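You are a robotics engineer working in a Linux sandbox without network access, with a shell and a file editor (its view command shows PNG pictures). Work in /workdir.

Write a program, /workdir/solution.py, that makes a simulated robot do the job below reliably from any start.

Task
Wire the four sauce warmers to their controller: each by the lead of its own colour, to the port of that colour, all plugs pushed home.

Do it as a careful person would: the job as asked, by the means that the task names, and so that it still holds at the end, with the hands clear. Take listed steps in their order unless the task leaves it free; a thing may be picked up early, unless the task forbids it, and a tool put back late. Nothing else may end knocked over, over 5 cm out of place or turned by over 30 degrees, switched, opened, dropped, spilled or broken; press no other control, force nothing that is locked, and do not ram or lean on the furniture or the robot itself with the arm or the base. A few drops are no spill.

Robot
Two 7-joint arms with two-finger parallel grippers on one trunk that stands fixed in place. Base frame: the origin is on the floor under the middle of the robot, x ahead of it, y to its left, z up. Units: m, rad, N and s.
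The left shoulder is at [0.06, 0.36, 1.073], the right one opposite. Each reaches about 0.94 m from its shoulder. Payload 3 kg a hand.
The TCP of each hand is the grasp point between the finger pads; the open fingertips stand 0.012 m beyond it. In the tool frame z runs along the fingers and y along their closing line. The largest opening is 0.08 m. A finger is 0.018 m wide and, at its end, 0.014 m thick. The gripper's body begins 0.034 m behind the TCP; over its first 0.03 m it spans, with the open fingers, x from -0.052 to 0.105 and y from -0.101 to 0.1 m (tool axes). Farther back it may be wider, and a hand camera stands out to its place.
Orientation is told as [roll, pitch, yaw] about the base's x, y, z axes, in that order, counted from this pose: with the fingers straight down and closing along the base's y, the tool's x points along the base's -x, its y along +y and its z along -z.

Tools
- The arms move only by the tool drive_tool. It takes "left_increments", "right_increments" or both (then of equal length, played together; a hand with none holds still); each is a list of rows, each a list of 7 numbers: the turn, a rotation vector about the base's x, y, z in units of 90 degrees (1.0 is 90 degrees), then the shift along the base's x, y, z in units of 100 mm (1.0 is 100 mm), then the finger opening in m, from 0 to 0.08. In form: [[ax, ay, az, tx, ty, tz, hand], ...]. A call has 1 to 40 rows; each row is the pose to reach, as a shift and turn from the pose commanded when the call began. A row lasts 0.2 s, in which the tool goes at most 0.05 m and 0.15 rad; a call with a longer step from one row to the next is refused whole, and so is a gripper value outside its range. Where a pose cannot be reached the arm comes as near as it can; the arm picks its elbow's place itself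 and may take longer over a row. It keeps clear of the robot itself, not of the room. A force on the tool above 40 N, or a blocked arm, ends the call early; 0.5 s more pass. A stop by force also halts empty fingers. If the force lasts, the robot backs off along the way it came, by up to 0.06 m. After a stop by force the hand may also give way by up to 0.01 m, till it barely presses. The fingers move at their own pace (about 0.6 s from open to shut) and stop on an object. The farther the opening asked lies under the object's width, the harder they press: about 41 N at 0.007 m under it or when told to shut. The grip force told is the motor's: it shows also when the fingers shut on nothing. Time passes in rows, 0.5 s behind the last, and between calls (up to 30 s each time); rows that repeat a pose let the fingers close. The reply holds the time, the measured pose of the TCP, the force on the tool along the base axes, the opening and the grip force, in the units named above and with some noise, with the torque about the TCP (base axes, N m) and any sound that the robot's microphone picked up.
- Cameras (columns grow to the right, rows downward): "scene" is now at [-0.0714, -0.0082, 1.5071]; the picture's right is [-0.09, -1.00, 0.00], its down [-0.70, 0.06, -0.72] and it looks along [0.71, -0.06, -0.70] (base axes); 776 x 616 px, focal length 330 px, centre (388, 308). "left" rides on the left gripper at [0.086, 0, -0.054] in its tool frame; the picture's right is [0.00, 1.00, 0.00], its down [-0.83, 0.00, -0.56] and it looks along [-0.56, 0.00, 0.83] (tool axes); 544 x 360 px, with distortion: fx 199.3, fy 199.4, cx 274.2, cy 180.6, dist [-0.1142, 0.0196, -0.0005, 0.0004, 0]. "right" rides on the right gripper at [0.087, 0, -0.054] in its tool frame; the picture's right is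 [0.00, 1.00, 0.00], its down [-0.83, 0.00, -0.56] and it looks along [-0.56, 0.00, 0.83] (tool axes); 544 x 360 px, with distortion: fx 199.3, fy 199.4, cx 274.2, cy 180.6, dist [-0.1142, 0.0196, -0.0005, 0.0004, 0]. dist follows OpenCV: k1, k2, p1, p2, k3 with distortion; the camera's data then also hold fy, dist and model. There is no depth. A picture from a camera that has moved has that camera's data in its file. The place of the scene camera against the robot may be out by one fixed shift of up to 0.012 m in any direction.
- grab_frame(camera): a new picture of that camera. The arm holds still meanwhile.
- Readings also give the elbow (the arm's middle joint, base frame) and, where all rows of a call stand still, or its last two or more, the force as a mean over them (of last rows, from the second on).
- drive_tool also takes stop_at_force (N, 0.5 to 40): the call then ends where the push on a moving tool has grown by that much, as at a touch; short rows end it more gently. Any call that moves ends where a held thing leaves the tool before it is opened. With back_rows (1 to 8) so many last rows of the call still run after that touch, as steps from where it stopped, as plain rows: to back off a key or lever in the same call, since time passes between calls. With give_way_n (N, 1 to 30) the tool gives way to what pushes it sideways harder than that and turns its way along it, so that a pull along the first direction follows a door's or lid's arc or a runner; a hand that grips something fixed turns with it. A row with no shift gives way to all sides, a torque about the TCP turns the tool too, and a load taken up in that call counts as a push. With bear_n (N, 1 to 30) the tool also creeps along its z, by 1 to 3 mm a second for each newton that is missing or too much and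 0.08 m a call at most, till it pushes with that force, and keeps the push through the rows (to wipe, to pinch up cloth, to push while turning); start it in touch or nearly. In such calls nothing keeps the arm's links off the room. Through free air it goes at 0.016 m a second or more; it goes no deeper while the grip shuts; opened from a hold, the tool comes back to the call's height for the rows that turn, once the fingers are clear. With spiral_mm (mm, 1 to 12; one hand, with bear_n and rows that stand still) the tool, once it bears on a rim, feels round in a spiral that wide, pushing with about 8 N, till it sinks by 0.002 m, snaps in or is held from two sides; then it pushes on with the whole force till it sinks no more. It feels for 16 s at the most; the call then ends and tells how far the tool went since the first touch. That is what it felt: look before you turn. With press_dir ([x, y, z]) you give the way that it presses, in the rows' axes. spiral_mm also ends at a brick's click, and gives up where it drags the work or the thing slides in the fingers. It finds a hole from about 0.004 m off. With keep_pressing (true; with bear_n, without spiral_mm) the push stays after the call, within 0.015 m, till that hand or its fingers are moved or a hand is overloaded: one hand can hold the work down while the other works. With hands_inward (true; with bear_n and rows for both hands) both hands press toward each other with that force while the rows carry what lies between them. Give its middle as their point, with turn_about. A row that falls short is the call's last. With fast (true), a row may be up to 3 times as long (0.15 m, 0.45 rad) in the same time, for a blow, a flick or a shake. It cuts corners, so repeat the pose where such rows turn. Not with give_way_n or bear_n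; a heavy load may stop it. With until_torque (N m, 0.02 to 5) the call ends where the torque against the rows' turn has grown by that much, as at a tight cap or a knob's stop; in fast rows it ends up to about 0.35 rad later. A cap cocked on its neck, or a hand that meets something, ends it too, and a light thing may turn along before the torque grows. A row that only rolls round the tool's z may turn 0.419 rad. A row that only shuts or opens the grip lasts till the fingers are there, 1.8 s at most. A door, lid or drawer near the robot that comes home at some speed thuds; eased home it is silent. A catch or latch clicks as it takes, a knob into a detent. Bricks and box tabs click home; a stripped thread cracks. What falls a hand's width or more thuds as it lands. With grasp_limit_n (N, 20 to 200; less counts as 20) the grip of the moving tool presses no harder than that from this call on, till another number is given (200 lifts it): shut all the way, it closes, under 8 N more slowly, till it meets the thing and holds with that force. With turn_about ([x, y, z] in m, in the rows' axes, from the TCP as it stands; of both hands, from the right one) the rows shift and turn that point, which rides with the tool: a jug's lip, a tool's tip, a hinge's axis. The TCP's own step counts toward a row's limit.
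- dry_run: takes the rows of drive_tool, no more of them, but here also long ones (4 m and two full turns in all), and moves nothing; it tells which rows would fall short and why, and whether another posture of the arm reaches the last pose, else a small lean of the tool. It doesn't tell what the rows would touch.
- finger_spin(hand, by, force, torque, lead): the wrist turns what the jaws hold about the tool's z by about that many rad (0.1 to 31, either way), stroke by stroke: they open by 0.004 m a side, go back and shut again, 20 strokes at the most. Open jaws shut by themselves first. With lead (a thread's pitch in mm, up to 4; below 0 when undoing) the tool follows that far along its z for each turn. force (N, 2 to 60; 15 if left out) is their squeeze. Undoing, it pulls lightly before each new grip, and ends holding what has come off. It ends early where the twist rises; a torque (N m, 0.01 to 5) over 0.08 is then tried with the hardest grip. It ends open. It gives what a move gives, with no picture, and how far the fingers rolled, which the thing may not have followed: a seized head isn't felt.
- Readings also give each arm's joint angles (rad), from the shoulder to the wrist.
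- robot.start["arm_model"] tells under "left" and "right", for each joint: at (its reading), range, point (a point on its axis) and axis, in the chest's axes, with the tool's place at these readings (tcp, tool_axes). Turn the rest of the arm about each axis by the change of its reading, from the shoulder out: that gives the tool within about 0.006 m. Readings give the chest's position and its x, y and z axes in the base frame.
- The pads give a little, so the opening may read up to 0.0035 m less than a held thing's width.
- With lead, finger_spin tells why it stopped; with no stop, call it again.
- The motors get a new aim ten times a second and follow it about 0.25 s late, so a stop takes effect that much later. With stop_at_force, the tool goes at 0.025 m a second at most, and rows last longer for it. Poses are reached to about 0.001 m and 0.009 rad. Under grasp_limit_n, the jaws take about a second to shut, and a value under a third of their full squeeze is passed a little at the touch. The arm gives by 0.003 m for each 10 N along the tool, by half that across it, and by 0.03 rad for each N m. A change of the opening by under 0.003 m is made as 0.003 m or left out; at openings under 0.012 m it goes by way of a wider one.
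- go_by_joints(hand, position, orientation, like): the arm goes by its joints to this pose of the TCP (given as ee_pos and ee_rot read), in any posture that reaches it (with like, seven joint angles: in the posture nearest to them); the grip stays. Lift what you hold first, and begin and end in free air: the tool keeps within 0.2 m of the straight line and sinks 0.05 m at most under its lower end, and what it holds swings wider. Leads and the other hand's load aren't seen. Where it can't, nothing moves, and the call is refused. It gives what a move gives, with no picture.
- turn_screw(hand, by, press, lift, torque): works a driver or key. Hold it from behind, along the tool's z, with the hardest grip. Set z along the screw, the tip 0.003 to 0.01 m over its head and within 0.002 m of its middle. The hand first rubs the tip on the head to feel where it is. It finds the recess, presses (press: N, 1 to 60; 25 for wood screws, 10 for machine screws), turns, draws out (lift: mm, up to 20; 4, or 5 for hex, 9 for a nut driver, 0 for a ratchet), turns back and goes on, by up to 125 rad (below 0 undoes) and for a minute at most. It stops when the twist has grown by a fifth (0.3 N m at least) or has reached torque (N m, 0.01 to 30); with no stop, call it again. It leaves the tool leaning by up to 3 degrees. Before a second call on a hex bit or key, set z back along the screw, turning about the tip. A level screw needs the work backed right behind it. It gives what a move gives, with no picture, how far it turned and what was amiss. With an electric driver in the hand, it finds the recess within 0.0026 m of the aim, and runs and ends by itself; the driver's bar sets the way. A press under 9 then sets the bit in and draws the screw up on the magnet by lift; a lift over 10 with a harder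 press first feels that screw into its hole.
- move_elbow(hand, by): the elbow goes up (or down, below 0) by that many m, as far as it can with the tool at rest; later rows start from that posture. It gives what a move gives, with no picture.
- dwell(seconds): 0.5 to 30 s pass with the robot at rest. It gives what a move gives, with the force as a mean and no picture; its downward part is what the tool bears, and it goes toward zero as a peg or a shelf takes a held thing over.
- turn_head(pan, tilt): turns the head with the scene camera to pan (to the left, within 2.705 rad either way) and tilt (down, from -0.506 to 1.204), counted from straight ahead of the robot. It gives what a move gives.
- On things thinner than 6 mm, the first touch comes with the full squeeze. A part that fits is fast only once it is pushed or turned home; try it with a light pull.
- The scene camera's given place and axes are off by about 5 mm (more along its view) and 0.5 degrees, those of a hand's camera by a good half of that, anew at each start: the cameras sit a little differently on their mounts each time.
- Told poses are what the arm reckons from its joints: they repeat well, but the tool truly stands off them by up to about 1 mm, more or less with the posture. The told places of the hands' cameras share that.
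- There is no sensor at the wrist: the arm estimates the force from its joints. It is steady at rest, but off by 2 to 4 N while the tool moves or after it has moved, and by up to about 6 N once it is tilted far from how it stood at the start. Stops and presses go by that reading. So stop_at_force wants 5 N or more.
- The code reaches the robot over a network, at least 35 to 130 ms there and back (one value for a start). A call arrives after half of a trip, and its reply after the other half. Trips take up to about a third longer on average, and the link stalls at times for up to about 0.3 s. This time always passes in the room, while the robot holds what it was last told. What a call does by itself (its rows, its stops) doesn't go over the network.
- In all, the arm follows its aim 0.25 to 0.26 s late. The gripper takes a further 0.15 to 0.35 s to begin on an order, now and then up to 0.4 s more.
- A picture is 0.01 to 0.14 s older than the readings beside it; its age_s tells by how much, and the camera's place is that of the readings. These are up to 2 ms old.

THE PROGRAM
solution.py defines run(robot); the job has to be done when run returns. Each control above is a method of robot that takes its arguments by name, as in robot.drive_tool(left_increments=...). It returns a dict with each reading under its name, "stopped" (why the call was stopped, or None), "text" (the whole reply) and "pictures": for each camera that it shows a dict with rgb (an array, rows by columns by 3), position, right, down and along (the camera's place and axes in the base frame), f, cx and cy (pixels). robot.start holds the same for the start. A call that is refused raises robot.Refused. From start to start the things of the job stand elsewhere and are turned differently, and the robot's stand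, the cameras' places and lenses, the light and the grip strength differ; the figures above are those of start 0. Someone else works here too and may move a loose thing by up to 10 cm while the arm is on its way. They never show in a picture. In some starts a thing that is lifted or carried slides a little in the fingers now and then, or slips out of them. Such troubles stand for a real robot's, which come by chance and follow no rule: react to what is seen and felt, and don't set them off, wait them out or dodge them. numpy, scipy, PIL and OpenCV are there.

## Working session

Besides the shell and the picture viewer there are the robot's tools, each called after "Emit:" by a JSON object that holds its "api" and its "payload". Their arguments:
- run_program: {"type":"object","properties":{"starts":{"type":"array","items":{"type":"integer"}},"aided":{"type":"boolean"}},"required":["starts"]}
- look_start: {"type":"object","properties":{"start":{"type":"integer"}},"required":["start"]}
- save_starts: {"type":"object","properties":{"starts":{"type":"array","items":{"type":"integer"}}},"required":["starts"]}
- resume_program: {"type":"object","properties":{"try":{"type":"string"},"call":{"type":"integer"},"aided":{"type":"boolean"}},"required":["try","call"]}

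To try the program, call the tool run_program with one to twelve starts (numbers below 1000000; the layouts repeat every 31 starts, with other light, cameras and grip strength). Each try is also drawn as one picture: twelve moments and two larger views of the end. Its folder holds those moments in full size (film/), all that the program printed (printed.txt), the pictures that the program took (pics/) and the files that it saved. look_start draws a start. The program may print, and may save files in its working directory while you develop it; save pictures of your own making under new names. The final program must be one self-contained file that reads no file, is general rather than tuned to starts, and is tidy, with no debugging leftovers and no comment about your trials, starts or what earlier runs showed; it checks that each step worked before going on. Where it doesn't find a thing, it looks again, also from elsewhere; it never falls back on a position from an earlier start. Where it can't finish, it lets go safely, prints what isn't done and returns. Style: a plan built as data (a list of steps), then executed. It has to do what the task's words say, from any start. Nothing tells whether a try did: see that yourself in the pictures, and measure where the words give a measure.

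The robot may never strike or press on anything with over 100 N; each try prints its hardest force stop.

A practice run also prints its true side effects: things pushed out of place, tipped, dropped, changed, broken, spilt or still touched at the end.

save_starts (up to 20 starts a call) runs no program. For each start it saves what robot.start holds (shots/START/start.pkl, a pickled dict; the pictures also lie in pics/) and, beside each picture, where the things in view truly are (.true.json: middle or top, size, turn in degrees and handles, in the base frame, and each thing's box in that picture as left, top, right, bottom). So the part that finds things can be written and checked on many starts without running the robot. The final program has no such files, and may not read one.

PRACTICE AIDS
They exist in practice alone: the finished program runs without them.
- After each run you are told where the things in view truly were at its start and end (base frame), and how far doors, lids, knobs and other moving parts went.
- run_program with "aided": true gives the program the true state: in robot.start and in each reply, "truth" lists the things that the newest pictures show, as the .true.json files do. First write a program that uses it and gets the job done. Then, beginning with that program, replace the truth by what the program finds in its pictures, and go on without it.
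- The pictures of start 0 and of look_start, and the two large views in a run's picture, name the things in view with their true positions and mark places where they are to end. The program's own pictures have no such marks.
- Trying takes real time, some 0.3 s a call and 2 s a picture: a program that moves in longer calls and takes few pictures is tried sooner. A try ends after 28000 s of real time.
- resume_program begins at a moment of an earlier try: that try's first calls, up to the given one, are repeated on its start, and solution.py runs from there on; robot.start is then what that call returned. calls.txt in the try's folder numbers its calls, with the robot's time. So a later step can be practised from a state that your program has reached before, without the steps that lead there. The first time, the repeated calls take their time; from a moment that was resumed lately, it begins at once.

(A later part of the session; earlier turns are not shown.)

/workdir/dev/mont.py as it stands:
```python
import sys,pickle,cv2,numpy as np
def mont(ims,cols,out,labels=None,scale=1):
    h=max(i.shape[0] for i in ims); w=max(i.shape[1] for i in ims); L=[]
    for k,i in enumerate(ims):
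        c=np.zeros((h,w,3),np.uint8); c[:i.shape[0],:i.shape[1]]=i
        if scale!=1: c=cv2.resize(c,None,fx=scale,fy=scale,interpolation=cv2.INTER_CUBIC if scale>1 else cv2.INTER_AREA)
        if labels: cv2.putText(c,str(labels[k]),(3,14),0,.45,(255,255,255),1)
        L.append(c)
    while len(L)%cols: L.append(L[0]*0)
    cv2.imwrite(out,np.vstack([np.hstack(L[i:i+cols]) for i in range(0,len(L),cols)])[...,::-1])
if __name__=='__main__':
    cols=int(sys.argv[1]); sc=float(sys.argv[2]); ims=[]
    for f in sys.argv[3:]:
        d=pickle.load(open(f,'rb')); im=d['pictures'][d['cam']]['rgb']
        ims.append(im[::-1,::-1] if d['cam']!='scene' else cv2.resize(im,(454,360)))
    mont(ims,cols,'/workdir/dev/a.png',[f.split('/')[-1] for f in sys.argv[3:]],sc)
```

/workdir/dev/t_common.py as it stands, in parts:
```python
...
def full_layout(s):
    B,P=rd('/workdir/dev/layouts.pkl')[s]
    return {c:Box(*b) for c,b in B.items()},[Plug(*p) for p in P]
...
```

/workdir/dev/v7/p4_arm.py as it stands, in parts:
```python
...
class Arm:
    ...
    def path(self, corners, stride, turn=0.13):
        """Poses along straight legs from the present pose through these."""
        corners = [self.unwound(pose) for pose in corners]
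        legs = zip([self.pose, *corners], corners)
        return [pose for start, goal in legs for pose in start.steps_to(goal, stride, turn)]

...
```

```bash
cd /workdir/dev; cat p5_bench.py
```

```text
# ---------------------------------------------------------------- the table

@dataclass(frozen=True)
class Socket:
    box: str
    colour: str

    def __str__(self):
        return f"the {self.colour} port" if self.box == CONTROLLER else f"the {self.colour} warmer"

    @property
    def partner(self):
        """The socket for the other end of the lead."""
        return Socket(self.colour if self.box == CONTROLLER else CONTROLLER, self.colour)


class Bench:
    """What is known of the things on the table, and where that leaves room for a hand."""

    def __init__(self):
        self.table_z = BENCH_HEIGHT
        self.edge = None            # two points on the table's near edge
        self.boxes = {}
        self.loose = []             # plugs that lie on the table
        self.filled = set()         # sockets with a plug in them
        self.felt_home = set()      # those of them where it was felt to go home
        self.home = set()           # those where it is seen to be home
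        self.views = []             # the latest ones, with the boxes masked out

    def at_height(self, point, height):
        return np.array([point[0], point[1], self.table_z + height])

    def from_edge(self, point):
        """How far a point lies in from the table's near edge."""
        right, left = self.edge
        return point[0] - np.interp(point[1], [right[1], left[1]], [right[0], left[0]])

    def at_edge(self, y):
        return self.at_height((-self.from_edge((0.0, y)), y), 0.0)

    def at_place(self, inward, left, height=0.0):
        """The point so far in from the table's edge, to the left of the controller and over the table."""
        return self.at_edge(self.boxes[CONTROLLER].origin[1] + left) + [inward, 0.0, height]

    def from_middle(self, point):
        """How far a point lies to the left of the controller."""
        return point[1] - self.boxes[CONTROLLER].origin[1]

    def from_boxes(self, points):
        return np.min([distance_from_box(box, points) for box in self.boxes.values()], axis=0)

    def plug_at(self, socket, gap=0.0):
        """A plug in line with a socket, a gap short of being home."""
        box = self.boxes[socket.box]
        origin = box.socket(socket.colour) - heading(box.yaw) * (PLUG_HALF_LENGTH + gap)
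        return Plug(socket.colour, origin, box.yaw)

    def sockets_for(self, colour):
        """A lead's two sockets. The warmer comes first if the lead lies in front of it."""
        port, warmer = Socket(CONTROLLER, colour), Socket(colour, colour)
        ways = [abs(plug.origin[1] - self.boxes[colour].origin[1]) for plug in self.plugs_of(colour)]
        return (warmer, port) if ways and sum(ways) < 0.22 * len(ways) else (port, warmer)

    def onward(self, socket):
        """The way along the table from a socket to its partner."""
        return np.array([0.0, np.sign(self.plug_at(socket.partner).origin[1] - self.plug_at(socket).origin[1]), 0.0])

    def plugs_of(self, colour):
        return [plug for plug in self.loose if plug.colour == colour and self.from_edge(plug.origin) > -0.005]

    def plugs_for(self, socket):
        """The loose plugs for a socket. The left plug suits the left socket; that leaves no loop in the lead."""
        plugs = self.plugs_of(socket.colour)
        left = leftward(sum(wrap(plug.yaw) for plug in plugs) / 2)
        return sorted(plugs, key=lambda plug: plug.origin @ left * self.onward(socket)[1])

    def trace(self, plug, length=0.6 * LEAD_LENGTH):
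        return trace_lead(self.views, plug, length, self.table_z)

    def lead_middle(self, colour):
        """How far to the left of the controller a loose lead lies on the whole."""
        shifts = grid(np.arange(0.0, 0.22, 0.002), np.arange(-0.5, 0.5, 0.004), [LEAD_RADIUS])
        seen = seen_leads(self.views, [colour], self.at_place(0.0, 0.0) + shifts) ** 4
        return np.average(shifts[:, 1], weights=seen + 1e-9)

    def standing_on(self, colour):
        """The warmer that a loose lead runs under, if any, and the most of the lead's length that may lie there."""
        plugs, places = self.plugs_of(colour), [(LEAD_LENGTH, None)]
        if all(len(self.trace(plug, LEAD_LENGTH)) * TRACE_STEP < 0.85 * LEAD_LENGTH for plug in plugs):
            for plug, name in itertools.product(plugs, COLOURS):
                points = skirt(self.boxes[name])
                points = points[seen_leads(self.views, [colour], points) > 0.6]
                places.append((np.linalg.norm(points - plug.origin, axis=1).min(initial=LEAD_LENGTH), self.boxes[name]))
        way, warmer = min(places, key=lambda place: place[0])
        return warmer, LEAD_LENGTH - 2 * way

    def apron(self, socket):
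        """Points on the table under a plugged-in plug and the part of its lead that stands in the air."""
        plug = self.plug_at(socket)
        return self.at_height(plug.origin, PLUG_HALF_WIDTH) - np.outer(np.linspace(0, APRON, 9), heading(plug.yaw))

    def course(self, socket, plug):
        """Points along which the lead will roughly lie once this plug is in the socket."""
        apron = self.apron(socket)
        return np.vstack([apron, np.linspace(apron[-1], plug.origin - 0.18 * heading(plug.yaw), 25)])

    def in_the_way(self, socket, plug, other):
        """Whether another plug would be covered or pushed off the table if this one went into the socket."""
        apron = self.apron(socket)
        if other.colour != plug.colour:
            return distance_from_plug(other, apron).min() < 0.015
        if self.from_edge(plug.origin) < min(EDGE_MARGIN, self.from_edge(other.origin)):
            return False
        return (distance_from_plug(other, self.course(socket, plug)).min() < 0.025
                or (apron[-1] - other.origin) @ heading(plug.yaw) > 0.06
                or self.from_edge(other.origin) < EDGE_MARGIN)

    def loose_count(self, colour):
        return 2 - sum(socket.colour == colour for socket in self.filled)

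    def others(self, plug):
        return [other for other in self.loose
                if other.colour != plug.colour or np.linalg.norm(other.origin - plug.origin) > 0.012]

    # -------- taking in pictures

    def table_only(self, view):
        """The view without the boxes and the plugs that stick in them."""
        solids = [part for box in self.boxes.values() for part in box_outlines(box)]
        return view.without(solids + [plug_corners(self.plug_at(socket)) for socket in self.filled])

    def update_box(self, name, views, area=None, tolerance=0.0):
        """Find a box again where it was, else in the area. Tells whether it was seen.

        A place that is known is kept unless the new one differs by more than the tolerance.
        """
        known = self.boxes.get(name)
        found = self.refit(known, views) if known else []
        if area and not found:
            neighbours = [box for other, box in self.boxes.items() if other != name]
            found = [box for box in find_boxes(views, name, area, self.table_z)
                     if all(distance_from_box(other, footprint(box)).min() > 0 for other in neighbours)]
        if found and not known:
            self.boxes[name] = found[0]
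        elif found and np.linalg.norm(footprint(found[0])[:5] - footprint(known)[:5], axis=1).max() > tolerance:
            note('box', name, known, '->', found[0])
            self.boxes[name] = replace(found[0], colours=known.colours)
        return bool(found)

    def refit(self, box, views):
        """The box where it was, or pushed a little back, if the views show it there."""
        for back in (0.0, 0.007, 0.014):
            origin = self.at_height(box.origin + back * heading(box.yaw), SOCKET_HEIGHT)
            fitted, agreeing = fit_box(views, replace(box, origin=origin), height_doubt=0.001)
            if agreeing > 0.5:
                return [fitted]
        return []

    def find_loose(self, views, colour, area):
        plugs = find_plugs(views, colour, area, self.table_z) if self.loose_count(colour) else []
        return [plug for plug in plugs if self.from_boxes(plug.origin) > 0.002][:self.loose_count(colour)]

    def update_plugs(self, views):
        """Find all loose plugs in front of the boxes."""
        self.views = [self.table_only(view) for view in views]
        middle = self.boxes[CONTROLLER].origin[1]
        area = (min(point[0] for point in self.edge) - 0.01, max(box.origin[0] for box in self.boxes.values()) + 0.03,
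                middle - TABLE_END - 0.03, middle + TABLE_END + 0.03)
        self.loose = [plug for colour in COLOURS for plug in self.find_loose(self.views, colour, area)]

    def update_boxes_near(self, view, point):
        for name, box in list(self.boxes.items()):
            if distance_from_box(box, point) < 0.16:
                self.update_box(name, [view], tolerance=0.003)

    def update_near(self, view, point):
        """Take in a close view of the things round a point."""
        self.update_boxes_near(view, point)
        view = self.table_only(view)
        self.views.append(view)
        self.loose = [plug for plug in self.loose if np.linalg.norm(plug.origin - point) > 0.085]
        for colour in COLOURS:
            for plug in self.find_loose([view], colour, around(point, 0.1)):
                self.loose = self.others(plug) + [plug]

    # -------- room and clutter

    def room(self, poses, opening, apart_from=None):
        """The least distance of the hand from the boxes and from the plugs that stick in them."""
        points = hand_at(poses, opening)
        gaps = [distance_from_box(box, points).min() for box in self.boxes.values()
                if min(np.linalg.norm(box.origin - pose.position) for pose in poses) < 0.35]
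        gaps += [distance_from_plug(self.plug_at(socket, way), points + sag * UP).min()
                 for socket in self.filled - {apart_from} for way, sag in ((0.0, 0.0), (0.035, 0.008))]
        return min([points[:, :len(HAND_POINTS), 2].min() - self.table_z - 0.003, *gaps])

    def room_from_loose(self, poses, opening, plug):
        """The least distance of the hand from the loose plugs other than this one."""
        points = hand_at(poses, opening).reshape(-1, 3)
        return min((distance_from_plug(other, points).min() for other in self.others(plug)), default=1.0)

    def covered(self, place, xs, ys, height, colours=tuple(COLOURS), views=None):
        """The share of a patch that leads cover. It is given in the frame of a plug or a spot."""
        points = carry(frame(turned("z", place.yaw), self.at_height(place.origin, height)), grid(xs, ys, [0.0]))
        return seen_leads(views or self.views, colours, points).mean()

    def finger_clutter(self, plug, grasp, views=None):
        """How far leads cover the table under the left and the right finger and on their way in."""
        spot = Plug(plug.colour, plug.origin + grasp.along * heading(plug.yaw), plug.yaw + grasp.turn)
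        xs, ys = np.linspace(-0.01, 0.01, 9), np.linspace(0.008, grasp.opening / 2 + 0.015, 9)
        return [self.covered(spot, xs, side * ys, LEAD_RADIUS, views=views) for side in (1, -1)]

    # -------- choosing how to take hold

    def grasps_for(self, plug, penalties):
        """The ways of taking a plug that leave room for the hand, as (cost, grasp)."""
        views = [self.views[-1].without([plug_body(plug)])]
        foreign = [colour for colour in COLOURS if colour != plug.colour]
        width = np.linspace(-0.005, 0.005, 5)
        options = []
        for along, turn in grid([0.0, -0.005, -0.01, 0.005, 0.01], GRASP_TURNS):
            beside = self.finger_clutter(plug, Grasp(along, turn), views)
            across = self.covered(plug, np.linspace(along - 0.01, PLUG_TIP, 15), width,
                                  2 * PLUG_HALF_WIDTH + LEAD_RADIUS, foreign, self.views[-1:])
            cost = 35 * abs(along) + 0.6 * (along > 0) + 25 * across
            options += [(cost + 10 * sum(beside), Grasp(along, turn)),
                        (cost + 0.2 + sum(beside) + 2 * min(beside), Grasp(along, turn, clearance=0.005))]
        for entry, turn in grid(GRASP_ENTRIES, [0.0, math.pi]):
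            clutter = (sum(self.finger_clutter(plug, Grasp(entry, turn), views))
                       + self.covered(plug, entry + np.linspace(-0.01, 0.01, 9), width, LEAD_RADIUS, foreign, views))
            options.append((1.5 + 10 * abs(entry) + 6 * clutter, Grasp(0.0, turn, entry=entry)))
        options = [(cost + penalties[grasp.kind] + abs(math.sin(grasp.turn)) + grasp.backward * (0.3 if grasp.entry else 1)
                    + (TILT - tilt) + 1.5 * abs(roll), replace(grasp, tilt=tilt, roll=roll))
                   for cost, grasp in options for tilt, roll in GRASP_LEANS]
        return self.with_room(plug, options)

    def with_room(self, plug, options):
        """The cheaper of these grasps that leave room for the hand; little room costs more."""
        kept, best = [], math.inf
        for cost, grasp in sorted(options, key=lambda option: option[0]):
            if cost > best + 1.5:
                break
            if grasp.reach > 0.0155:
                continue
            poses = [grasp.pose(plug), grasp.entry_pose(plug)] if grasp.entry else [grasp.pose(plug)]
            room = min(self.room(poses, grasp.opening), self.room_from_loose(poses, grasp.opening, plug) + 0.002)
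            if room > 0.002:
                kept.append((cost + 150 * max(0.0, 0.006 - room), grasp))
                best = min(best, kept[-1][0])
        return kept

    def pinches_for(self, spots):
        """The ways of pinching a lead, best close behind its plug, as (cost, pose, index of the spot)."""
        options = []
        for index, spot in list(enumerate(spots))[3:-2:2]:
            if self.from_edge(spot.origin) > 0.012:
                grasps = [Grasp(0.0, turn, 0.0, 0.0, -0.001) for turn in GRASP_TURNS]
                costs = [abs(math.sin(grasp.turn)) + 0.2 * abs(wrap(spot.yaw + grasp.turn)) + 0.03 * abs(index - 6)
                         + 15 * sum(self.finger_clutter(spot, grasp)) for grasp in grasps]
                lying = replace(spot, colour=None, origin=self.at_height(spot.origin, PLUG_HALF_WIDTH))
                options += [(cost, grasp.pose(lying), index) for cost, grasp in self.with_room(lying, zip(costs, grasps))]
        return options

    def rake_for(self, plug):
        """Where shut fingers come down behind a plug to draw it into the open."""
        box = min(self.boxes.values(), key=lambda box: distance_from_box(box, plug.origin))
        fingers, options = finger_points(0.0), []
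        for turn, along, tilt, roll in grid([0.0, 0.25, -0.25, 0.5, -0.5], [-0.011, -0.02, 0.0],
                                            [TILT, 0.38], [0.0, 0.17, -0.17, 0.34, -0.34]):
            pose = Pose(plug.origin + along * heading(plug.yaw), box.yaw + turn, tilt, roll)
            pose = pose.shifted(0.01, up=self.table_z + 0.003 - carry(pose.place, fingers)[:, 2].min())
            while distance_from_plug(plug, carry(pose.place, fingers)).min() < 0.0025:
                pose = pose.shifted(0.001)
            room = min(self.room([pose], 0.0), self.room_from_loose([pose], 0.0, plug) + 0.002)
            slant = abs(math.cos(plug.yaw - pose.yaw))
            cost = (0.4 * abs(turn) + 0.7 * slant + 15 * abs(along + 0.011) + 2 * (tilt - TILT) + abs(roll)
                    + 200 * max(0.0, 0.004 - room))
            options.append((cost, pose))
        return min(options, key=lambda option: option[0])[1]

    # -------- choosing where to go

    def exposure(self, plug, course=()):
        """How badly a plug would lie: near the edge, the boxes, other plugs, or leads that stand in the air."""
        leads = np.vstack([np.zeros((1, 3)), *course, *(self.apron(socket) for socket in self.filled)])
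        track = plug.origin - np.outer([0.0, 0.04, 0.08], heading(plug.yaw))
        from_plugs = min((distance_from_plug(other, track).min() for other in self.loose), default=1.0)
        return (2 * max(0.0, 0.095 - self.from_edge(plug.origin)) + 2 * max(0.0, 0.07 - self.from_boxes(plug.origin))
                + 4 * max(0.0, 0.04 - from_plugs) + 8 * max(0.0, 0.035 - distance_from_plug(plug, leads).min()))

    def clutter(self, plug):
        """How far leads cover the table under and beside a place for a plug."""
        xs = np.linspace(-0.024, 0.024, 13)
        return (self.covered(plug, xs, np.linspace(-0.008, 0.008, 5), LEAD_RADIUS)
                + self.covered(plug, xs, np.linspace(-0.03, 0.03, 16), LEAD_RADIUS))

    def free_places(self, plug, suits, course=()):
        """Places to move a plug to that suit the caller, the best first. Going pin first is best."""
        def effort(place):
            shift = (place.origin - plug.origin) * [1, 1, 0]
            return (0.6 * np.linalg.norm(shift) + max(0.0, -shift @ heading(plug.yaw))
                    + 0.03 * abs(wrap(place.yaw - plug.yaw)))

        def is_open(place):
            beside_the_boxes = abs(self.from_middle(place.origin)) > TABLE_END - 0.12
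            return beside_the_boxes or place.origin[0] < self.boxes[CONTROLLER].origin[0] - 0.055

        corner = [max(point[0] for point in self.edge), self.boxes[CONTROLLER].origin[1]]
        places = [Plug(plug.colour, self.at_height(corner + spot[:2], PLUG_HALF_WIDTH), spot[2])
                  for spot in grid(np.arange(0.045, 0.23, 0.013), np.linspace(-0.66, 0.66, 89), np.linspace(-1.5, 1.5, 7))]
        places = (place for place in sorted(places, key=effort) if is_open(place) and suits(place))
        costs = [(effort(place) + self.exposure(place, course), place) for place in itertools.islice(places, 2000)]
        likely = sorted(costs, key=lambda pair: pair[0])[:500]
        return [place for _, place in sorted(likely, key=lambda pair: pair[0] + self.clutter(pair[1]))]

    def tow_goals(self, pose, end, trailing, colour):
        """Poses to draw a pinched lead to, the best first. A length of it trails toward a point."""
        anchors = [self.plug_at(socket).origin for socket in self.filled if socket.colour == colour]
        goals = []
        for way, angle in grid([0.05, 0.08, 0.12, 0.16, 0.21], np.arange(24) * math.pi / 12):
            goal = replace(pose, position=pose.position + way * heading(angle))
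            back = (end - goal.position) * [1, 1, 0]
            drawn = np.linalg.norm(back) - trailing
            plug = Plug(colour, self.at_height(end - drawn * back / np.linalg.norm(back), PLUG_HALF_WIDTH),
                        math.atan2(back[1], back[0]))
            if (self.from_edge(goal.position) > 0.02 and self.room(pose.steps_to(goal, 0.03), FINGER_GAP) > 0.002
                    and all(np.linalg.norm(goal.position - anchor) < LEAD_LENGTH - trailing - 0.02 for anchor in anchors)):
                cost = self.exposure(plug) + self.clutter(plug) if drawn > 0.035 else 2 - 5 * drawn
                goals.append((cost + 0.3 * way, goal))
        return [goal for _, goal in sorted(goals, key=lambda goal: goal[0])]

    def way_under_edge(self, goal):
        """Poses that lead from above the table's edge to one below it; none if the hand would graze the top."""
        before = goal.shifted(-0.06)
        outside = replace(before, position=before.position - [self.from_edge(before.position) + 0.11, 0.0, -0.05])
        way = [replace(outside, tilt=TILT).at_height(self.table_z + 0.1), outside, before, goal]
        points = hand_at([pose for start, end in zip(way, way[1:]) for pose in start.steps_to(end, 0.02)], 0.06)
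        points = points[np.abs(points[..., 2] - self.table_z + TOP_THICKNESS / 2) < TOP_THICKNESS / 2 + 0.015]
        return way if self.from_edge(points.T).max(initial=-1.0) < -0.01 else []

    def approach_for(self, socket, hold):
        """The best way in at a socket, as (room, roll about the plug, gap to come down at)."""
        options = []
        for roll, gap in grid(np.linspace(-0.6, 0.6, 13), [0.024, 0.016]):
            last, first = (hold.pose(self.plug_at(socket, way), roll) for way in (0.0, gap))
            room = self.room([last, first, first.shifted(up=0.025), first.shifted(up=0.055)], 2 * PLUG_HALF_WIDTH, socket)
            options.append((abs(roll) - 10 * gap + 200 * max(0.0, 0.003 - room), room, roll, gap))
        return min(options)[1:]
```

```bash
cd /workdir/dev; cat p3_space.py p4_arm.py
```

```text
# ---------------------------------------------------------------- room for the hand

@dataclass(frozen=True)
class Pose:
    """A pose of the tool. Tilt swings the fingers ahead; roll turns it about the heading."""
    position: np.ndarray
    yaw: float
    tilt: float = TILT
    roll: float = 0.0

    @property
    def place(self):
        return frame(turned("ZXY", [self.yaw, self.roll, -self.tilt]) @ FINGERS_DOWN, self.position)

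    def moved_to(self, place):
        """The pose of a frame of the tool, with the count of turns nearest to this one's."""
        yaw, roll, pitch = Rotation.from_matrix(place[:3, :3] @ FINGERS_DOWN).as_euler("ZXY")
        return Pose(place[:3, 3], self.yaw + wrap(yaw - self.yaw), -pitch, roll)

    def swung(self, pivot, rotation_vector):
        swing = Rotation.from_rotvec(rotation_vector).as_matrix()
        return self.moved_to(frame(swing, pivot - swing @ pivot) @ self.place)

    def shifted(self, ahead=0.0, left=0.0, up=0.0):
        shift = ahead * heading(self.yaw) + left * leftward(self.yaw) + up * UP
        return replace(self, position=self.position + shift)

    def at_height(self, z):
        return self.shifted(up=z - self.position[2])

    def steps_to(self, goal, stride, turn=0.13):
        """Evenly spaced poses up to the goal."""
        first, last = (np.array([*pose.position, pose.yaw, pose.tilt, pose.roll]) for pose in (self, goal))
        change = last - first
        count = math.ceil(max(np.linalg.norm(change[:3]) / stride, np.linalg.norm(change[3:]) / turn, 1))
        return [Pose(state[:3], *state[3:]) for state in np.linspace(first, last, count + 1)[1:]]


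def hand_points():
    """Points over the gripper's body, its camera and the wrist, in the tool frame."""
    points = [grid([0.075, 0.093, 0.11], [-0.02, 0.0, 0.02], [-0.04, -0.06, -0.08])]
    for y in np.linspace(-0.102, 0.102, 21):
        front = np.interp(abs(y), [0.018, 0.102], [-0.052, -0.021])
        back = np.interp(abs(y), [0.03, 0.102], [0.032, 0.021])
        points.append(grid(np.linspace(front, back, 5), [y], [-0.034]))
        points.append(grid([front, back], [y], [-0.055, -0.075, -0.1]))
    for angle in np.arange(12) * math.pi / 6:
        points.append(grid([0.05 * math.cos(angle)], [0.05 * math.sin(angle)], [-0.11, -0.14]))
    return np.vstack(points)


HAND_POINTS = hand_points()


@functools.lru_cache(maxsize=64)
def finger_points(opening):
    """Points over both fingers, in the tool frame."""
    tips = grid([-0.009, 0.009], opening / 2 + np.array([0.0, 0.014]), [FINGERTIP, 0.006, 0.0, -0.01])
    roots = grid([-0.011, 0.011], [opening / 2 + 0.027], [-0.024])
    one = np.vstack([tips, roots])
    return np.vstack([one, one * [1, -1, 1]])


def hand_at(poses, opening):
    """Points over the whole hand at each of these poses, in the base frame."""
    points = np.vstack([HAND_POINTS, finger_points(opening)])
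    return np.array([carry(pose.place, points) for pose in poses])


def outside_by(excess):
    """Distance from a solid, given how far points lie beyond each of its bounds."""
    return np.linalg.norm(np.maximum(excess, 0), axis=-1) + np.minimum(excess.max(-1), 0)


def distance_from_box(box, points):
    local = carry(np.linalg.inv(box.place), points) + SOCKET_HEIGHT * UP
    depth, width = WARMER_SIZE if box.is_warmer else CONTROLLER_SIZE
    half = np.array([depth, width, BASE_HEIGHT]) / 2
    distance = outside_by(np.abs(local - half * [1, 0, 1]) - half)
    if box.is_warmer:
        from_axis = np.hypot(local[..., 0] - POT_SETBACK, local[..., 1])
        for radius, top in POT:
            distance = np.minimum(distance, outside_by(np.stack([from_axis - radius, local[..., 2] - top], -1)))
    return distance


def distance_from_plug(plug, points):
    local = carry(np.linalg.inv(plug.place), points)
    return outside_by(np.abs(local) - [PLUG_TIP, PLUG_HALF_WIDTH, PLUG_HALF_WIDTH])


def plug_corners(plug):
    """Corner points round a plug, in the base frame."""
    return carry(plug.place, grid([-PLUG_TAIL, PLUG_TIP], [-0.008, 0.008], [-0.008, 0.008]))


def plug_body(plug):
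    """The corners of a plug's square body, with a margin for blur."""
    return carry(plug.place, grid([-0.016, 0.016], [-0.009, 0.009], [-0.0065, 0.0075]))


def box_outlines(box):
    """Corner points of each convex part of a box, in the base frame."""
    depth, width = WARMER_SIZE if box.is_warmer else CONTROLLER_SIZE
    parts = [grid([0, depth], [-width / 2, width / 2], [0.004, BASE_HEIGHT])]
    if box.is_warmer:
        (radius, top), _ = POT
        ring = [heading(angle) * (radius + 0.004) + [POT_SETBACK, 0, 0] for angle in np.arange(12) * math.pi / 6]
        parts.append(np.vstack([ring + BASE_HEIGHT * UP, ring + top * UP]))
    return [carry(box.place, part - SOCKET_HEIGHT * UP) for part in parts]


def footprint(box):
    """Points over the middle of a box's base, in the base frame."""
    depth, width = WARMER_SIZE if box.is_warmer else CONTROLLER_SIZE
    return carry(box.place, grid(depth * np.linspace(0.1, 0.9, 5), width * np.linspace(-0.4, 0.4, 5), [0.0]))


def skirt(warmer):
    """Points where a lead would lie against the front and the sides of a warmer, in the base frame."""
    depth, half = WARMER_SIZE[0], WARMER_SIZE[1] / 2 + LEAD_RADIUS
    corners = np.array([[depth, -half, 0], [-LEAD_RADIUS, -half, 0], [-LEAD_RADIUS, half, 0], [depth, half, 0]])
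    points = np.vstack([np.linspace(start, end, 120) for start, end in zip(corners, corners[1:])])
    return carry(warmer.place, points + (LEAD_RADIUS - SOCKET_HEIGHT) * UP)


@dataclass(frozen=True)
class Grasp:
    """A way to take a plug or a lead off the table."""
    along: float = 0.0          # where the fingers meet it, from its middle toward the pin
    turn: float = 0.0           # of the hand against it; it swings into line as the fingers shut
    tilt: float = TILT
    roll: float = 0.0
    clearance: float = 0.001    # of the fingertips over what it lies on
    entry: float = 0.0          # how far along from there they come down, to push a covering lead off

    @property
    def kind(self):
        return "sliding" if self.entry else "direct"

    @property
    def opening(self):
        return FINGER_GAP * (1 + abs(math.tan(self.turn)))

    @property
    def backward(self):
        return math.cos(self.turn) < 0

    @property
    def reach(self):
        """How far beyond the TCP the plug's axis comes to lie."""
        place = Pose(np.zeros(3), 0.0, self.tilt, self.roll).place
        lowest = carry(place, finger_points(self.opening))[:, 2].min()
        return (self.clearance - PLUG_HALF_WIDTH - lowest) / -place[2, 2]

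    def pose(self, plug):
        pose = Pose(plug.origin + self.along * heading(plug.yaw), plug.yaw + self.turn, self.tilt, self.roll)
        return replace(pose, position=pose.position - self.reach * pose.place[:3, 2])

    def entry_pose(self, plug):
        return replace(self, along=self.along + self.entry).pose(plug)


@dataclass(frozen=True)
class Hold:
    """How a plug sits in the fingers."""
    colour: str
    offset: np.ndarray          # of its middle from the TCP: ahead, left, up
    tilt: float                 # of the tool when the plug is level
    backward: bool = False      # the pin points at the camera
    sure: bool = True           # the plug can't have moved since it was last seen

    def pose(self, plug, roll=0.0):
        """The pose that brings the held plug to where this one is."""
        yaw = plug.yaw + math.pi * self.backward
        return Pose(plug.origin - turned("ZX", [yaw, roll]) @ self.offset, yaw, self.tilt, roll)

    def plug(self, pose):
        """Where the held plug is at a pose of the hand."""
        origin = pose.position + turned("ZX", [pose.yaw, pose.roll]) @ self.offset
        return Plug(self.colour, origin, pose.yaw + math.pi * self.backward)

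    def corrected(self, rise, pitch, share):
        """The hold of a plug whose front has risen and whose pin points up; a share of that is tilted away."""
        offset = self.offset + UP * (rise - PLUG_HALF_LENGTH * pitch + PLUG_TIP * (1 - share) * pitch)
        return replace(self, offset=turned("y", share * pitch) @ offset, tilt=self.tilt - share * pitch)


def plain_hold(colour):
    """The hold that the plain grasp gives."""
    return Hold(colour, Grasp().reach * np.array([math.sin(TILT), 0.0, -math.cos(TILT)]), TILT)


# ---------------------------------------------------------------- arms

class Trouble(Exception):
    """Something didn't go as planned; the robot has to look again."""


class Arm:
    """One arm with its gripper and its camera."""

    def __init__(self, robot, hand):
        self.robot, self.hand, self.side = robot, hand, SIDE[hand]
        self.eye = Eye(robot.start, hand)
        self.pose = Pose(np.zeros(3), 0.0)
        self.read(robot.start)
        self.asked_opening = min(self.opening, 0.08)
        self.hold = None            # how it holds a plug, if it does
        self.rest_joints = None     # its posture when it first stood at rest

    def read(self, reply):
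        self.pose = self.pose.moved_to(told_tool(reply, self.hand))
        self.opening = reply[self.hand + "_opening"]
        self.force = np.array(reply[self.hand + "_wrist_force"])
        self.joints = np.array(reply[self.hand + "_joint angles"])

    def unwound(self, pose):
        """The same pose, with the count of turns that suits the wrist."""
        middle = -0.87 * self.side
        return replace(pose, yaw=middle + wrap(pose.yaw - middle))

    def spare_reach(self, pose):
        """Roughly how much farther the arm could stretch at this pose; below zero it falls short."""
        if abs(self.unwound(pose).yaw + 0.87 * self.side) > 2.9:
            return -1.0
        along = pose.place[:3, 2]
        wrist = pose.position - 0.207 * along - SHOULDER * [1, self.side, 1]
        return 0.712 - math.hypot(wrist @ along, np.linalg.norm(np.cross(wrist, along)) - 0.088)

    def within_reach(self, pose):
        """The pose, drawn toward the shoulder as far as it has to be."""
        inward = (SHOULDER * [1, self.side, 1] - pose.position) * [1, 1, 0]
        nearer = [replace(pose, position=pose.position + share * inward) for share in np.arange(0, 0.4, 0.01)]
        return next((pose for pose in nearer if self.spare_reach(pose) > 0.01), pose)

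    def can_follow(self, corners, stride=0.3):
        """Whether the arm could go through these poses from where it is."""
        try:
            reply = self.robot.dry_run(**self.rows(self.path(corners, stride, 0.8)))
        except self.robot.Refused:
            return False
        return f"{self.hand} hand would fall short" not in reply

    def path(self, corners, stride, turn=0.13):
        """Poses along straight legs from the present pose through these."""
        corners = [self.unwound(pose) for pose in corners]
        legs = zip([self.pose, *corners], corners)
        return [pose for start, goal in legs for pose in start.steps_to(goal, stride, turn)]

    def rows(self, poses):
        """The increments that lead from the present pose through these."""
        start = self.pose.place
        rows = []
        for pose in poses:
            turn = Rotation.from_matrix(pose.place[:3, :3] @ start[:3, :3].T).as_rotvec() / (math.pi / 2)
            shift = (pose.position - self.pose.position) / 0.1
            rows.append([float(value) for value in (*turn, *shift, self.asked_opening)])
        return {self.hand + "_increments": rows}

    def drive(self, poses, **options):
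        try:
            reply = self.robot.drive_tool(**self.rows(poses), **options)
        except self.robot.Refused as refusal:
            raise Trouble(f"a move of the {self.hand} arm was refused: {refusal}")
        self.read(reply)
        return reply

    def follow(self, goal, stride, **options):
        """Move straight to a pose. Returns why the arm was stopped, if it was."""
        goal = self.unwound(goal)
        while True:
            poses = self.path([goal], stride)
            batch = poses[:20]
            stopped = self.drive(batch, **options)["stopped"]
            if stopped:
                return stopped
            if np.linalg.norm(self.pose.position - batch[-1].position) > 0.008 or abs(self.pose.yaw - batch[-1].yaw) > 0.08:
                raise Trouble(f"the {self.hand} arm fell short")
            if len(batch) == len(poses):
                return None

    def go(self, goal, stride=0.04):
        """Move through free air."""
        stopped = self.follow(goal, stride)
        if stopped:
            raise Trouble(f"the {self.hand} arm was stopped: {stopped}")

    def feel(self, goal, force=8.0, enough=0.001, stride=0.004):
        """Move gently toward a pose till something is touched. Returns how far off it still is.

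        The force reading jumps at times, so a stop counts only if the hand gets no farther.
        """
        off = math.inf
        for _ in range(6):
            stopped = self.follow(goal, stride, stop_at_force=force)
            before, off = off, np.linalg.norm(goal.position - self.pose.position)
            if not stopped or off < enough or before - off < 0.002 or np.linalg.norm(self.force) > 10:
                break
        return off

    def touch(self, goal, doubt):
        """Go down till the table is touched; that may be short of the goal by up to the doubt."""
        return self.feel(goal.shifted(up=doubt), 6.0) < 0.003 and self.feel(goal, 6.0, doubt, 0.001) < doubt

    def haul(self, goal):
        """Move with a lead in tow, and slacken it if it catches on something."""
        start = self.pose
        for _ in range(2):
            stopped = self.follow(goal, 0.02, stop_at_force=10.0)
            if self.hold and self.opening < 0.009:
                raise Trouble(f"the {self.hold.colour} plug slipped out of the fingers")
            if not stopped:
                return
            note('haul stop', self.force, self.opening)
            if np.linalg.norm(self.force) > 9:
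                break
        self.go(self.pose.steps_to(start, 0.03, 0.3)[0], 0.02)
        raise Trouble(f"the {self.hand} hand or its lead is caught")

    def nudge(self, shift):
        """Shift the aim as it stands, and let the arm settle."""
        return self.drive([replace(self.pose, position=self.pose.position + shift)] * 2)

    def twist(self, hold, shift, angles):
        """Shift the aim likewise, while rolling to and fro about the held plug's axis."""
        plug, corners = hold.plug(self.pose), []
        strokes = round(2 * TWIST / np.ptp(angles))
        for count, angle in enumerate([*angles * strokes, 0.0]):
            pose = hold.pose(replace(plug, origin=plug.origin + shift * (1.0 if count else 0.5)), self.pose.roll + angle)
            corners += [replace(pose, tilt=self.pose.tilt)] * 2
        return self.drive(self.path(corners, 0.01, 0.145))

    def shake(self):
        """Shake the hand from side to side, so that whatever clings to a hanging lead slides off."""
        self.drive([replace(self.pose, position=self.pose.position + [0.0, 0.05 * swing, 0.0])
                    for swing in (1, -1, 1, -1, 1, -1, 0, 0)], fast=True)

    def grip(self, opening):
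        self.asked_opening = opening
        self.drive([self.pose] * 2)

    def straighten(self):
        """At the resting place, undo any drift of the arm's posture."""
        if self.rest_joints is None:
            self.rest_joints = self.joints
        elif np.abs(self.joints - self.rest_joints).max() > 0.6:
            note('straighten', self.joints, self.rest_joints)
            with contextlib.suppress(self.robot.Refused):
                self.read(self.robot.go_by_joints(hand=self.hand, position=self.pose.position.tolist(),
                                                  orientation=[0.0, 0.0, 0.0], like=self.rest_joints.tolist()))

    def look(self):
        picture = self.robot.grab_frame(camera=self.hand)["pictures"][self.hand]
        return View(picture, self.eye, self.opening)
```

```bash
cd /workdir/dev; cat t_common.py; python3 - <<'E'
import sys; sys.path.insert(0,'.')
from t_common import *
for s in (8,3,11):
    print(s, full_layout(s))
E
```

```text
import sys,pickle,glob,time,json; sys.path.insert(0,'/workdir/dev')
for _f in ('p0_head','p1_vision','p2_plugs','p3_space'):
    try: exec(compile(open(f'/workdir/dev/{_f}.py').read(),_f,'exec'))
    except FileNotFoundError: pass
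from mont import mont
A=np.array
np.set_printoptions(precision=1,suppress=True,linewidth=200)
STARTS=[0,1,3,5,7,10,13,17,20,23,28,29]
def rd(f): return pickle.load(open(f,'rb'))
def mkview(d,eyes): return View(d['pictures'][d['cam']],eyes[d['cam']],d[d['cam']+'_opening'])
def session(s):
    st=rd(f'/workdir/shots/{s}/start.pkl'); eyes={h:Eye(st,h) for h in HANDS}
    D={f.split('/')[-1][:-4]:rd(f) for f in sorted(glob.glob(f'/workdir/runs/009_start{s}/p0*.pkl'))}
    for h in HANDS:
        ov=[d for k,d in D.items() if 'over' in k and d['cam']==h][0]
        eyes[h].cast=measure_cast(mkview(ov,eyes),.74)
        m=calibrate_mount([mkview(d,eyes) for k,d in D.items() if '_cal_' in k and d['cam']==h][:2])
        if m is None: print('cal failed',s,h)
        else: eyes[h].mount=m
    T={}
    for d in list(D.values())[::-1]:
        for t in d['truth']: T[t['name'] if 'plug' not in t['name'] else (t['name'],round(t['centre'][0]*50),round(t['centre'][1]*50))]=t
    return eyes,D,T
NAMES={'red':'gravy warmer','yellow':'curry warmer','green':'pesto warmer','blue':'cream warmer','controller':'warmer controller'}
def truebox(t):
    a=math.radians(t['yaw']+90); c=A(t['centre'])-heading(a)*t['size'][1]/2; c[2]=.7742; return c,a

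def layout(s):
    T={}
    for f in glob.glob(f'/workdir/shots/{s}/pics/*.true.json'):
        j=json.load(open(f)); j=j if isinstance(j,list) else j.get('things',j)
        for t in j: T[(t['name'],tuple(t['centre']))]=t
    T=list(T.values()); boxes={}; plugs=[]
    for c,n in NAMES.items():
        for t in T:
            if t['name']==n: boxes[c]=Box((c,) if c!='controller' else ('yellow','red','blue','green'),*truebox(t))
    for c in COLOURS:
        P=[A(t['centre']) for t in T if t['name']==c+' plug']; L=[A(t['centre']) for t in T if t['name']==c+' lead']
        if len(P)==2:
            d=P[0]-P[1]; n=A([d[1],-d[0],0]); n*=np.sign(n@(P[0]-L[0]))
            plugs+=[Plug(c,p,math.atan2(n[1],n[0])) for p in sorted(P,key=lambda p:p[0])]
    return boxes,plugs
def eyes_of(f):
    import os
    E={}
    for h,(a,b,c) in rd((f if os.path.isdir(f) else os.path.dirname(f))+'/eyes.pkl').items():
        e=Eye.__new__(Eye); e.told_mount,e.mount,e.cast=a,b,c; E[h]=e
    return E
def full_layout(s):
    B,P=rd('/workdir/dev/layouts.pkl')[s]
    return {c:Box(*b) for c,b in B.items()},[Plug(*p) for p in P]
BGR={'red':(220,40,40),'yellow':(220,170,0),'green':(30,150,60),'blue':(40,80,230),'controller':(60,60,60)}
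def draw_layout(boxes,plugs,sc=330,cable=True):
    im=np.full((int(.58*sc),int(1.12*sc),3),235,np.uint8)
    px=lambda p:np.round(np.stack([(.56-A(p)[...,1])*sc,(1.04-A(p)[...,0])*sc],-1)*16).astype(np.int32)
    for c,b in boxes.items():
        d,w=WARMER_SIZE if b.is_warmer else CONTROLLER_SIZE
        cv2.fillPoly(im,[px(carry(b.place,[[0,-w/2,0],[0,w/2,0],[d,w/2,0],[d,-w/2,0]]))],tuple(int(.5*k+110) for k in BGR[c]),cv2.LINE_AA,4)
    for p in plugs:
        cv2.fillPoly(im,[px(carry(p.place,[[-.0135,-.0065,0],[-.0135,.0065,0],[.0135,.0065,0],[.0235,0,0],[.0135,-.0065,0]]))],BGR[p.colour],cv2.LINE_AA,4)
        if cable: cv2.polylines(im,[px(carry(p.place,[[0,0,0],[-.27,0,0]]))],False,BGR[p.colour],1,cv2.LINE_AA,4)
    cv2.rectangle(im,(0,0),(im.shape[1]-1,im.shape[0]-1),(0,0,0))
    return im
8 ({'red': Box(colours=('red',), origin=array([0.8, 0.2, 0.8]), yaw=0.15707963267948966), 'yellow': Box(colours=('yellow',), origin=array([0.8, 0.1, 0.8]), yaw=-0.10471975511965978), 'controller': Box(colours=('yellow', 'red', 'blue', 'green'), origin=array([ 0.7, -0.1,  0.8]), yaw=0.017453292519943295), 'green': Box(colours=('green',), origin=array([ 0.7, -0.3,  0.8]), yaw=-0.03490658503988659), 'blue': Box(colours=('blue',), origin=array([ 0.9, -0.4,  0.8]), yaw=0.06981317007977318)}, [Plug(colour='green', origin=array([ 0.6, -0.1,  0.7]), yaw=1.6162196062164735, pitch=0.0), Plug(colour='green', origin=array([ 0.6, -0.1,  0.7]), yaw=1.6162196062164735, pitch=0.0), Plug(colour='blue', origin=array([ 0.7, -0. ,  0.7]), yaw=-1.342299687503034, pitch=0.0), Plug(colour='blue', origin=array([ 0.7, -0. ,  0.7]), yaw=-1.342299687503034, pitch=0.0), Plug(colour='yellow', origin=array([0.5, 0. , 0.7]), yaw=-1.4094212163742048, pitch=0.0), Plug(colour='yellow', origin=array([0.6, 0. ,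 0.7]), yaw=-1.4094212163742048, pitch=0.0), Plug(colour='red', origin=array([ 0.5, -0.2,  0.7]), yaw=1.5707963267948966, pitch=0.0), Plug(colour='red', origin=array([ 0.6, -0.2,  0.7]), yaw=1.5707963267948966, pitch=0.0)])
3 ({'red': Box(colours=('red',), origin=array([0.8, 0.3, 0.8]), yaw=-0.017453292519943295), 'yellow': Box(colours=('yellow',), origin=array([0.8, 0.1, 0.8]), yaw=0.05235987755982989), 'green': Box(colours=('green',), origin=array([ 0.8, -0.2,  0.8]), yaw=0.10471975511965978), 'blue': Box(colours=('blue',), origin=array([ 0.8, -0.4,  0.8]), yaw=0.06981317007977318), 'controller': Box(colours=('yellow', 'red', 'blue', 'green'), origin=array([ 0.8, -0. ,  0.8]), yaw=0.12217304763960307)}, [Plug(colour='green', origin=array([ 0.7, -0.1,  0.7]), yaw=1.5707963267948966, pitch=0.0), Plug(colour='green', origin=array([ 0.7, -0.1,  0.7]), yaw=1.5707963267948966, pitch=0.0), Plug(colour='blue', origin=array([0.6, 0. , 0.7]), yaw=-1.8709674976250084, pitch=0.0), Plug(colour='blue', origin=array([ 0.7, -0. ,  0.7]), yaw=-1.8709674976250084, pitch=0.0), Plug(colour='yellow', origin=array([0.6, 0.1, 0.7]), yaw=-0.9272952180016127, pitch=0.0), Plug(colour='yellow', origin=array([0.6, 0.1, 0.7]), yaw=-0.9272952180016127, pitch=0.0), Plug(colour='red', origin=array([ 0.6, -0.1,  0.7]), yaw=1.4352686128093959, pitch=0.0), Plug(colour='red', origin=array([ 0.6, -0.1,  0.7]), yaw=1.4352686128093959, pitch=0.0)])
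11 ({'green': Box(colours=('green',), origin=array([ 0.8, -0.1,  0.8]), yaw=0.0), 'blue': Box(colours=('blue',), origin=array([ 0.8, -0.2,  0.8]), yaw=-0.06981317007977318), 'yellow': Box(colours=('yellow',), origin=array([0.8, 0.3, 0.8]), yaw=0.08726646259971647), 'controller': Box(colours=('yellow', 'red', 'blue', 'green'), origin=array([0.8, 0.1, 0.8]), yaw=-0.06981317007977318), 'red': Box(colours=('red',), origin=array([0.8, 0.4, 0.8]), yaw=0.19198621771937624)}, [Plug(colour='green', origin=array([ 0.7, -0. ,  0.7]), yaw=2.115076811740876, pitch=0.0), Plug(colour='green', origin=array([ 0.8, -0. ,  0.7]), yaw=2.115076811740876, pitch=0.0), Plug(colour='blue', origin=array([0.7, 0.3, 0.7]), yaw=-1.7094360639290547, pitch=0.0), Plug(colour='blue', origin=array([0.7, 0.3, 0.7]), yaw=-1.7094360639290547, pitch=0.0), Plug(colour='yellow', origin=array([0.7, 0.1, 0.7]), yaw=-1.5027198685368974, pitch=0.0), Plug(colour='yellow', origin=array([0.8, 0.1, 0.7]), yaw=-1.5027198685368974, pitch=0.0), Plug(colour='red', origin=array([ 0.6, -0. ,  0.7]), yaw=1.6388727850528961, pitch=0.0), Plug(colour='red', origin=array([ 0.7, -0. ,  0.7]), yaw=1.6388727850528961, pitch=0.0)])
```

Emit:
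{"api": "look_start", "payload": {"start": 70}}

```text
clock: 0.0
left_ee_pos: [0.599, 0.1595, 1.1115]
left_ee_rot: [0.0, 0.0, 0.0]
left_wrist_force: [0.0, 0.0, 0.0]
left_wrist_torque: [0.0, 0.0, 0.0]
left_opening: 0.08
left_grip_force: 0.1
left_joint angles: [0.236, 0.054, 0.122, 1.895, -0.007, 1.19, 0.361]
left_elbow: [0.1539, 0.3269, 1.384]
right_ee_pos: [0.4498, -0.342, 1.0855]
right_ee_rot: [0.0, 0.0, 0.0]
right_wrist_force: [0.0, 0.0, 0.0]
right_wrist_torque: [0.0, 0.0, 0.0]
right_opening: 0.08
right_grip_force: 0.1
right_joint angles: [0.04, -0.497, 0.007, 2.531, 0.003, 1.108, 0.044]
right_elbow: [-0.018, -0.3631, 1.3899]
chest position: [0.0, -0.0001, 1.0731]
chest axes: [[1.0, 0.0, 0.0], [0.0, 1.0, 0.0], [0.0, 0.0, 1.0]]
head pan, tilt: [-0.197, 0.796]
pictures: runs/047_start70/pics/000_scene.png, runs/047_start70/pics/000_right.png, runs/047_start70/pics/000_left.png
```

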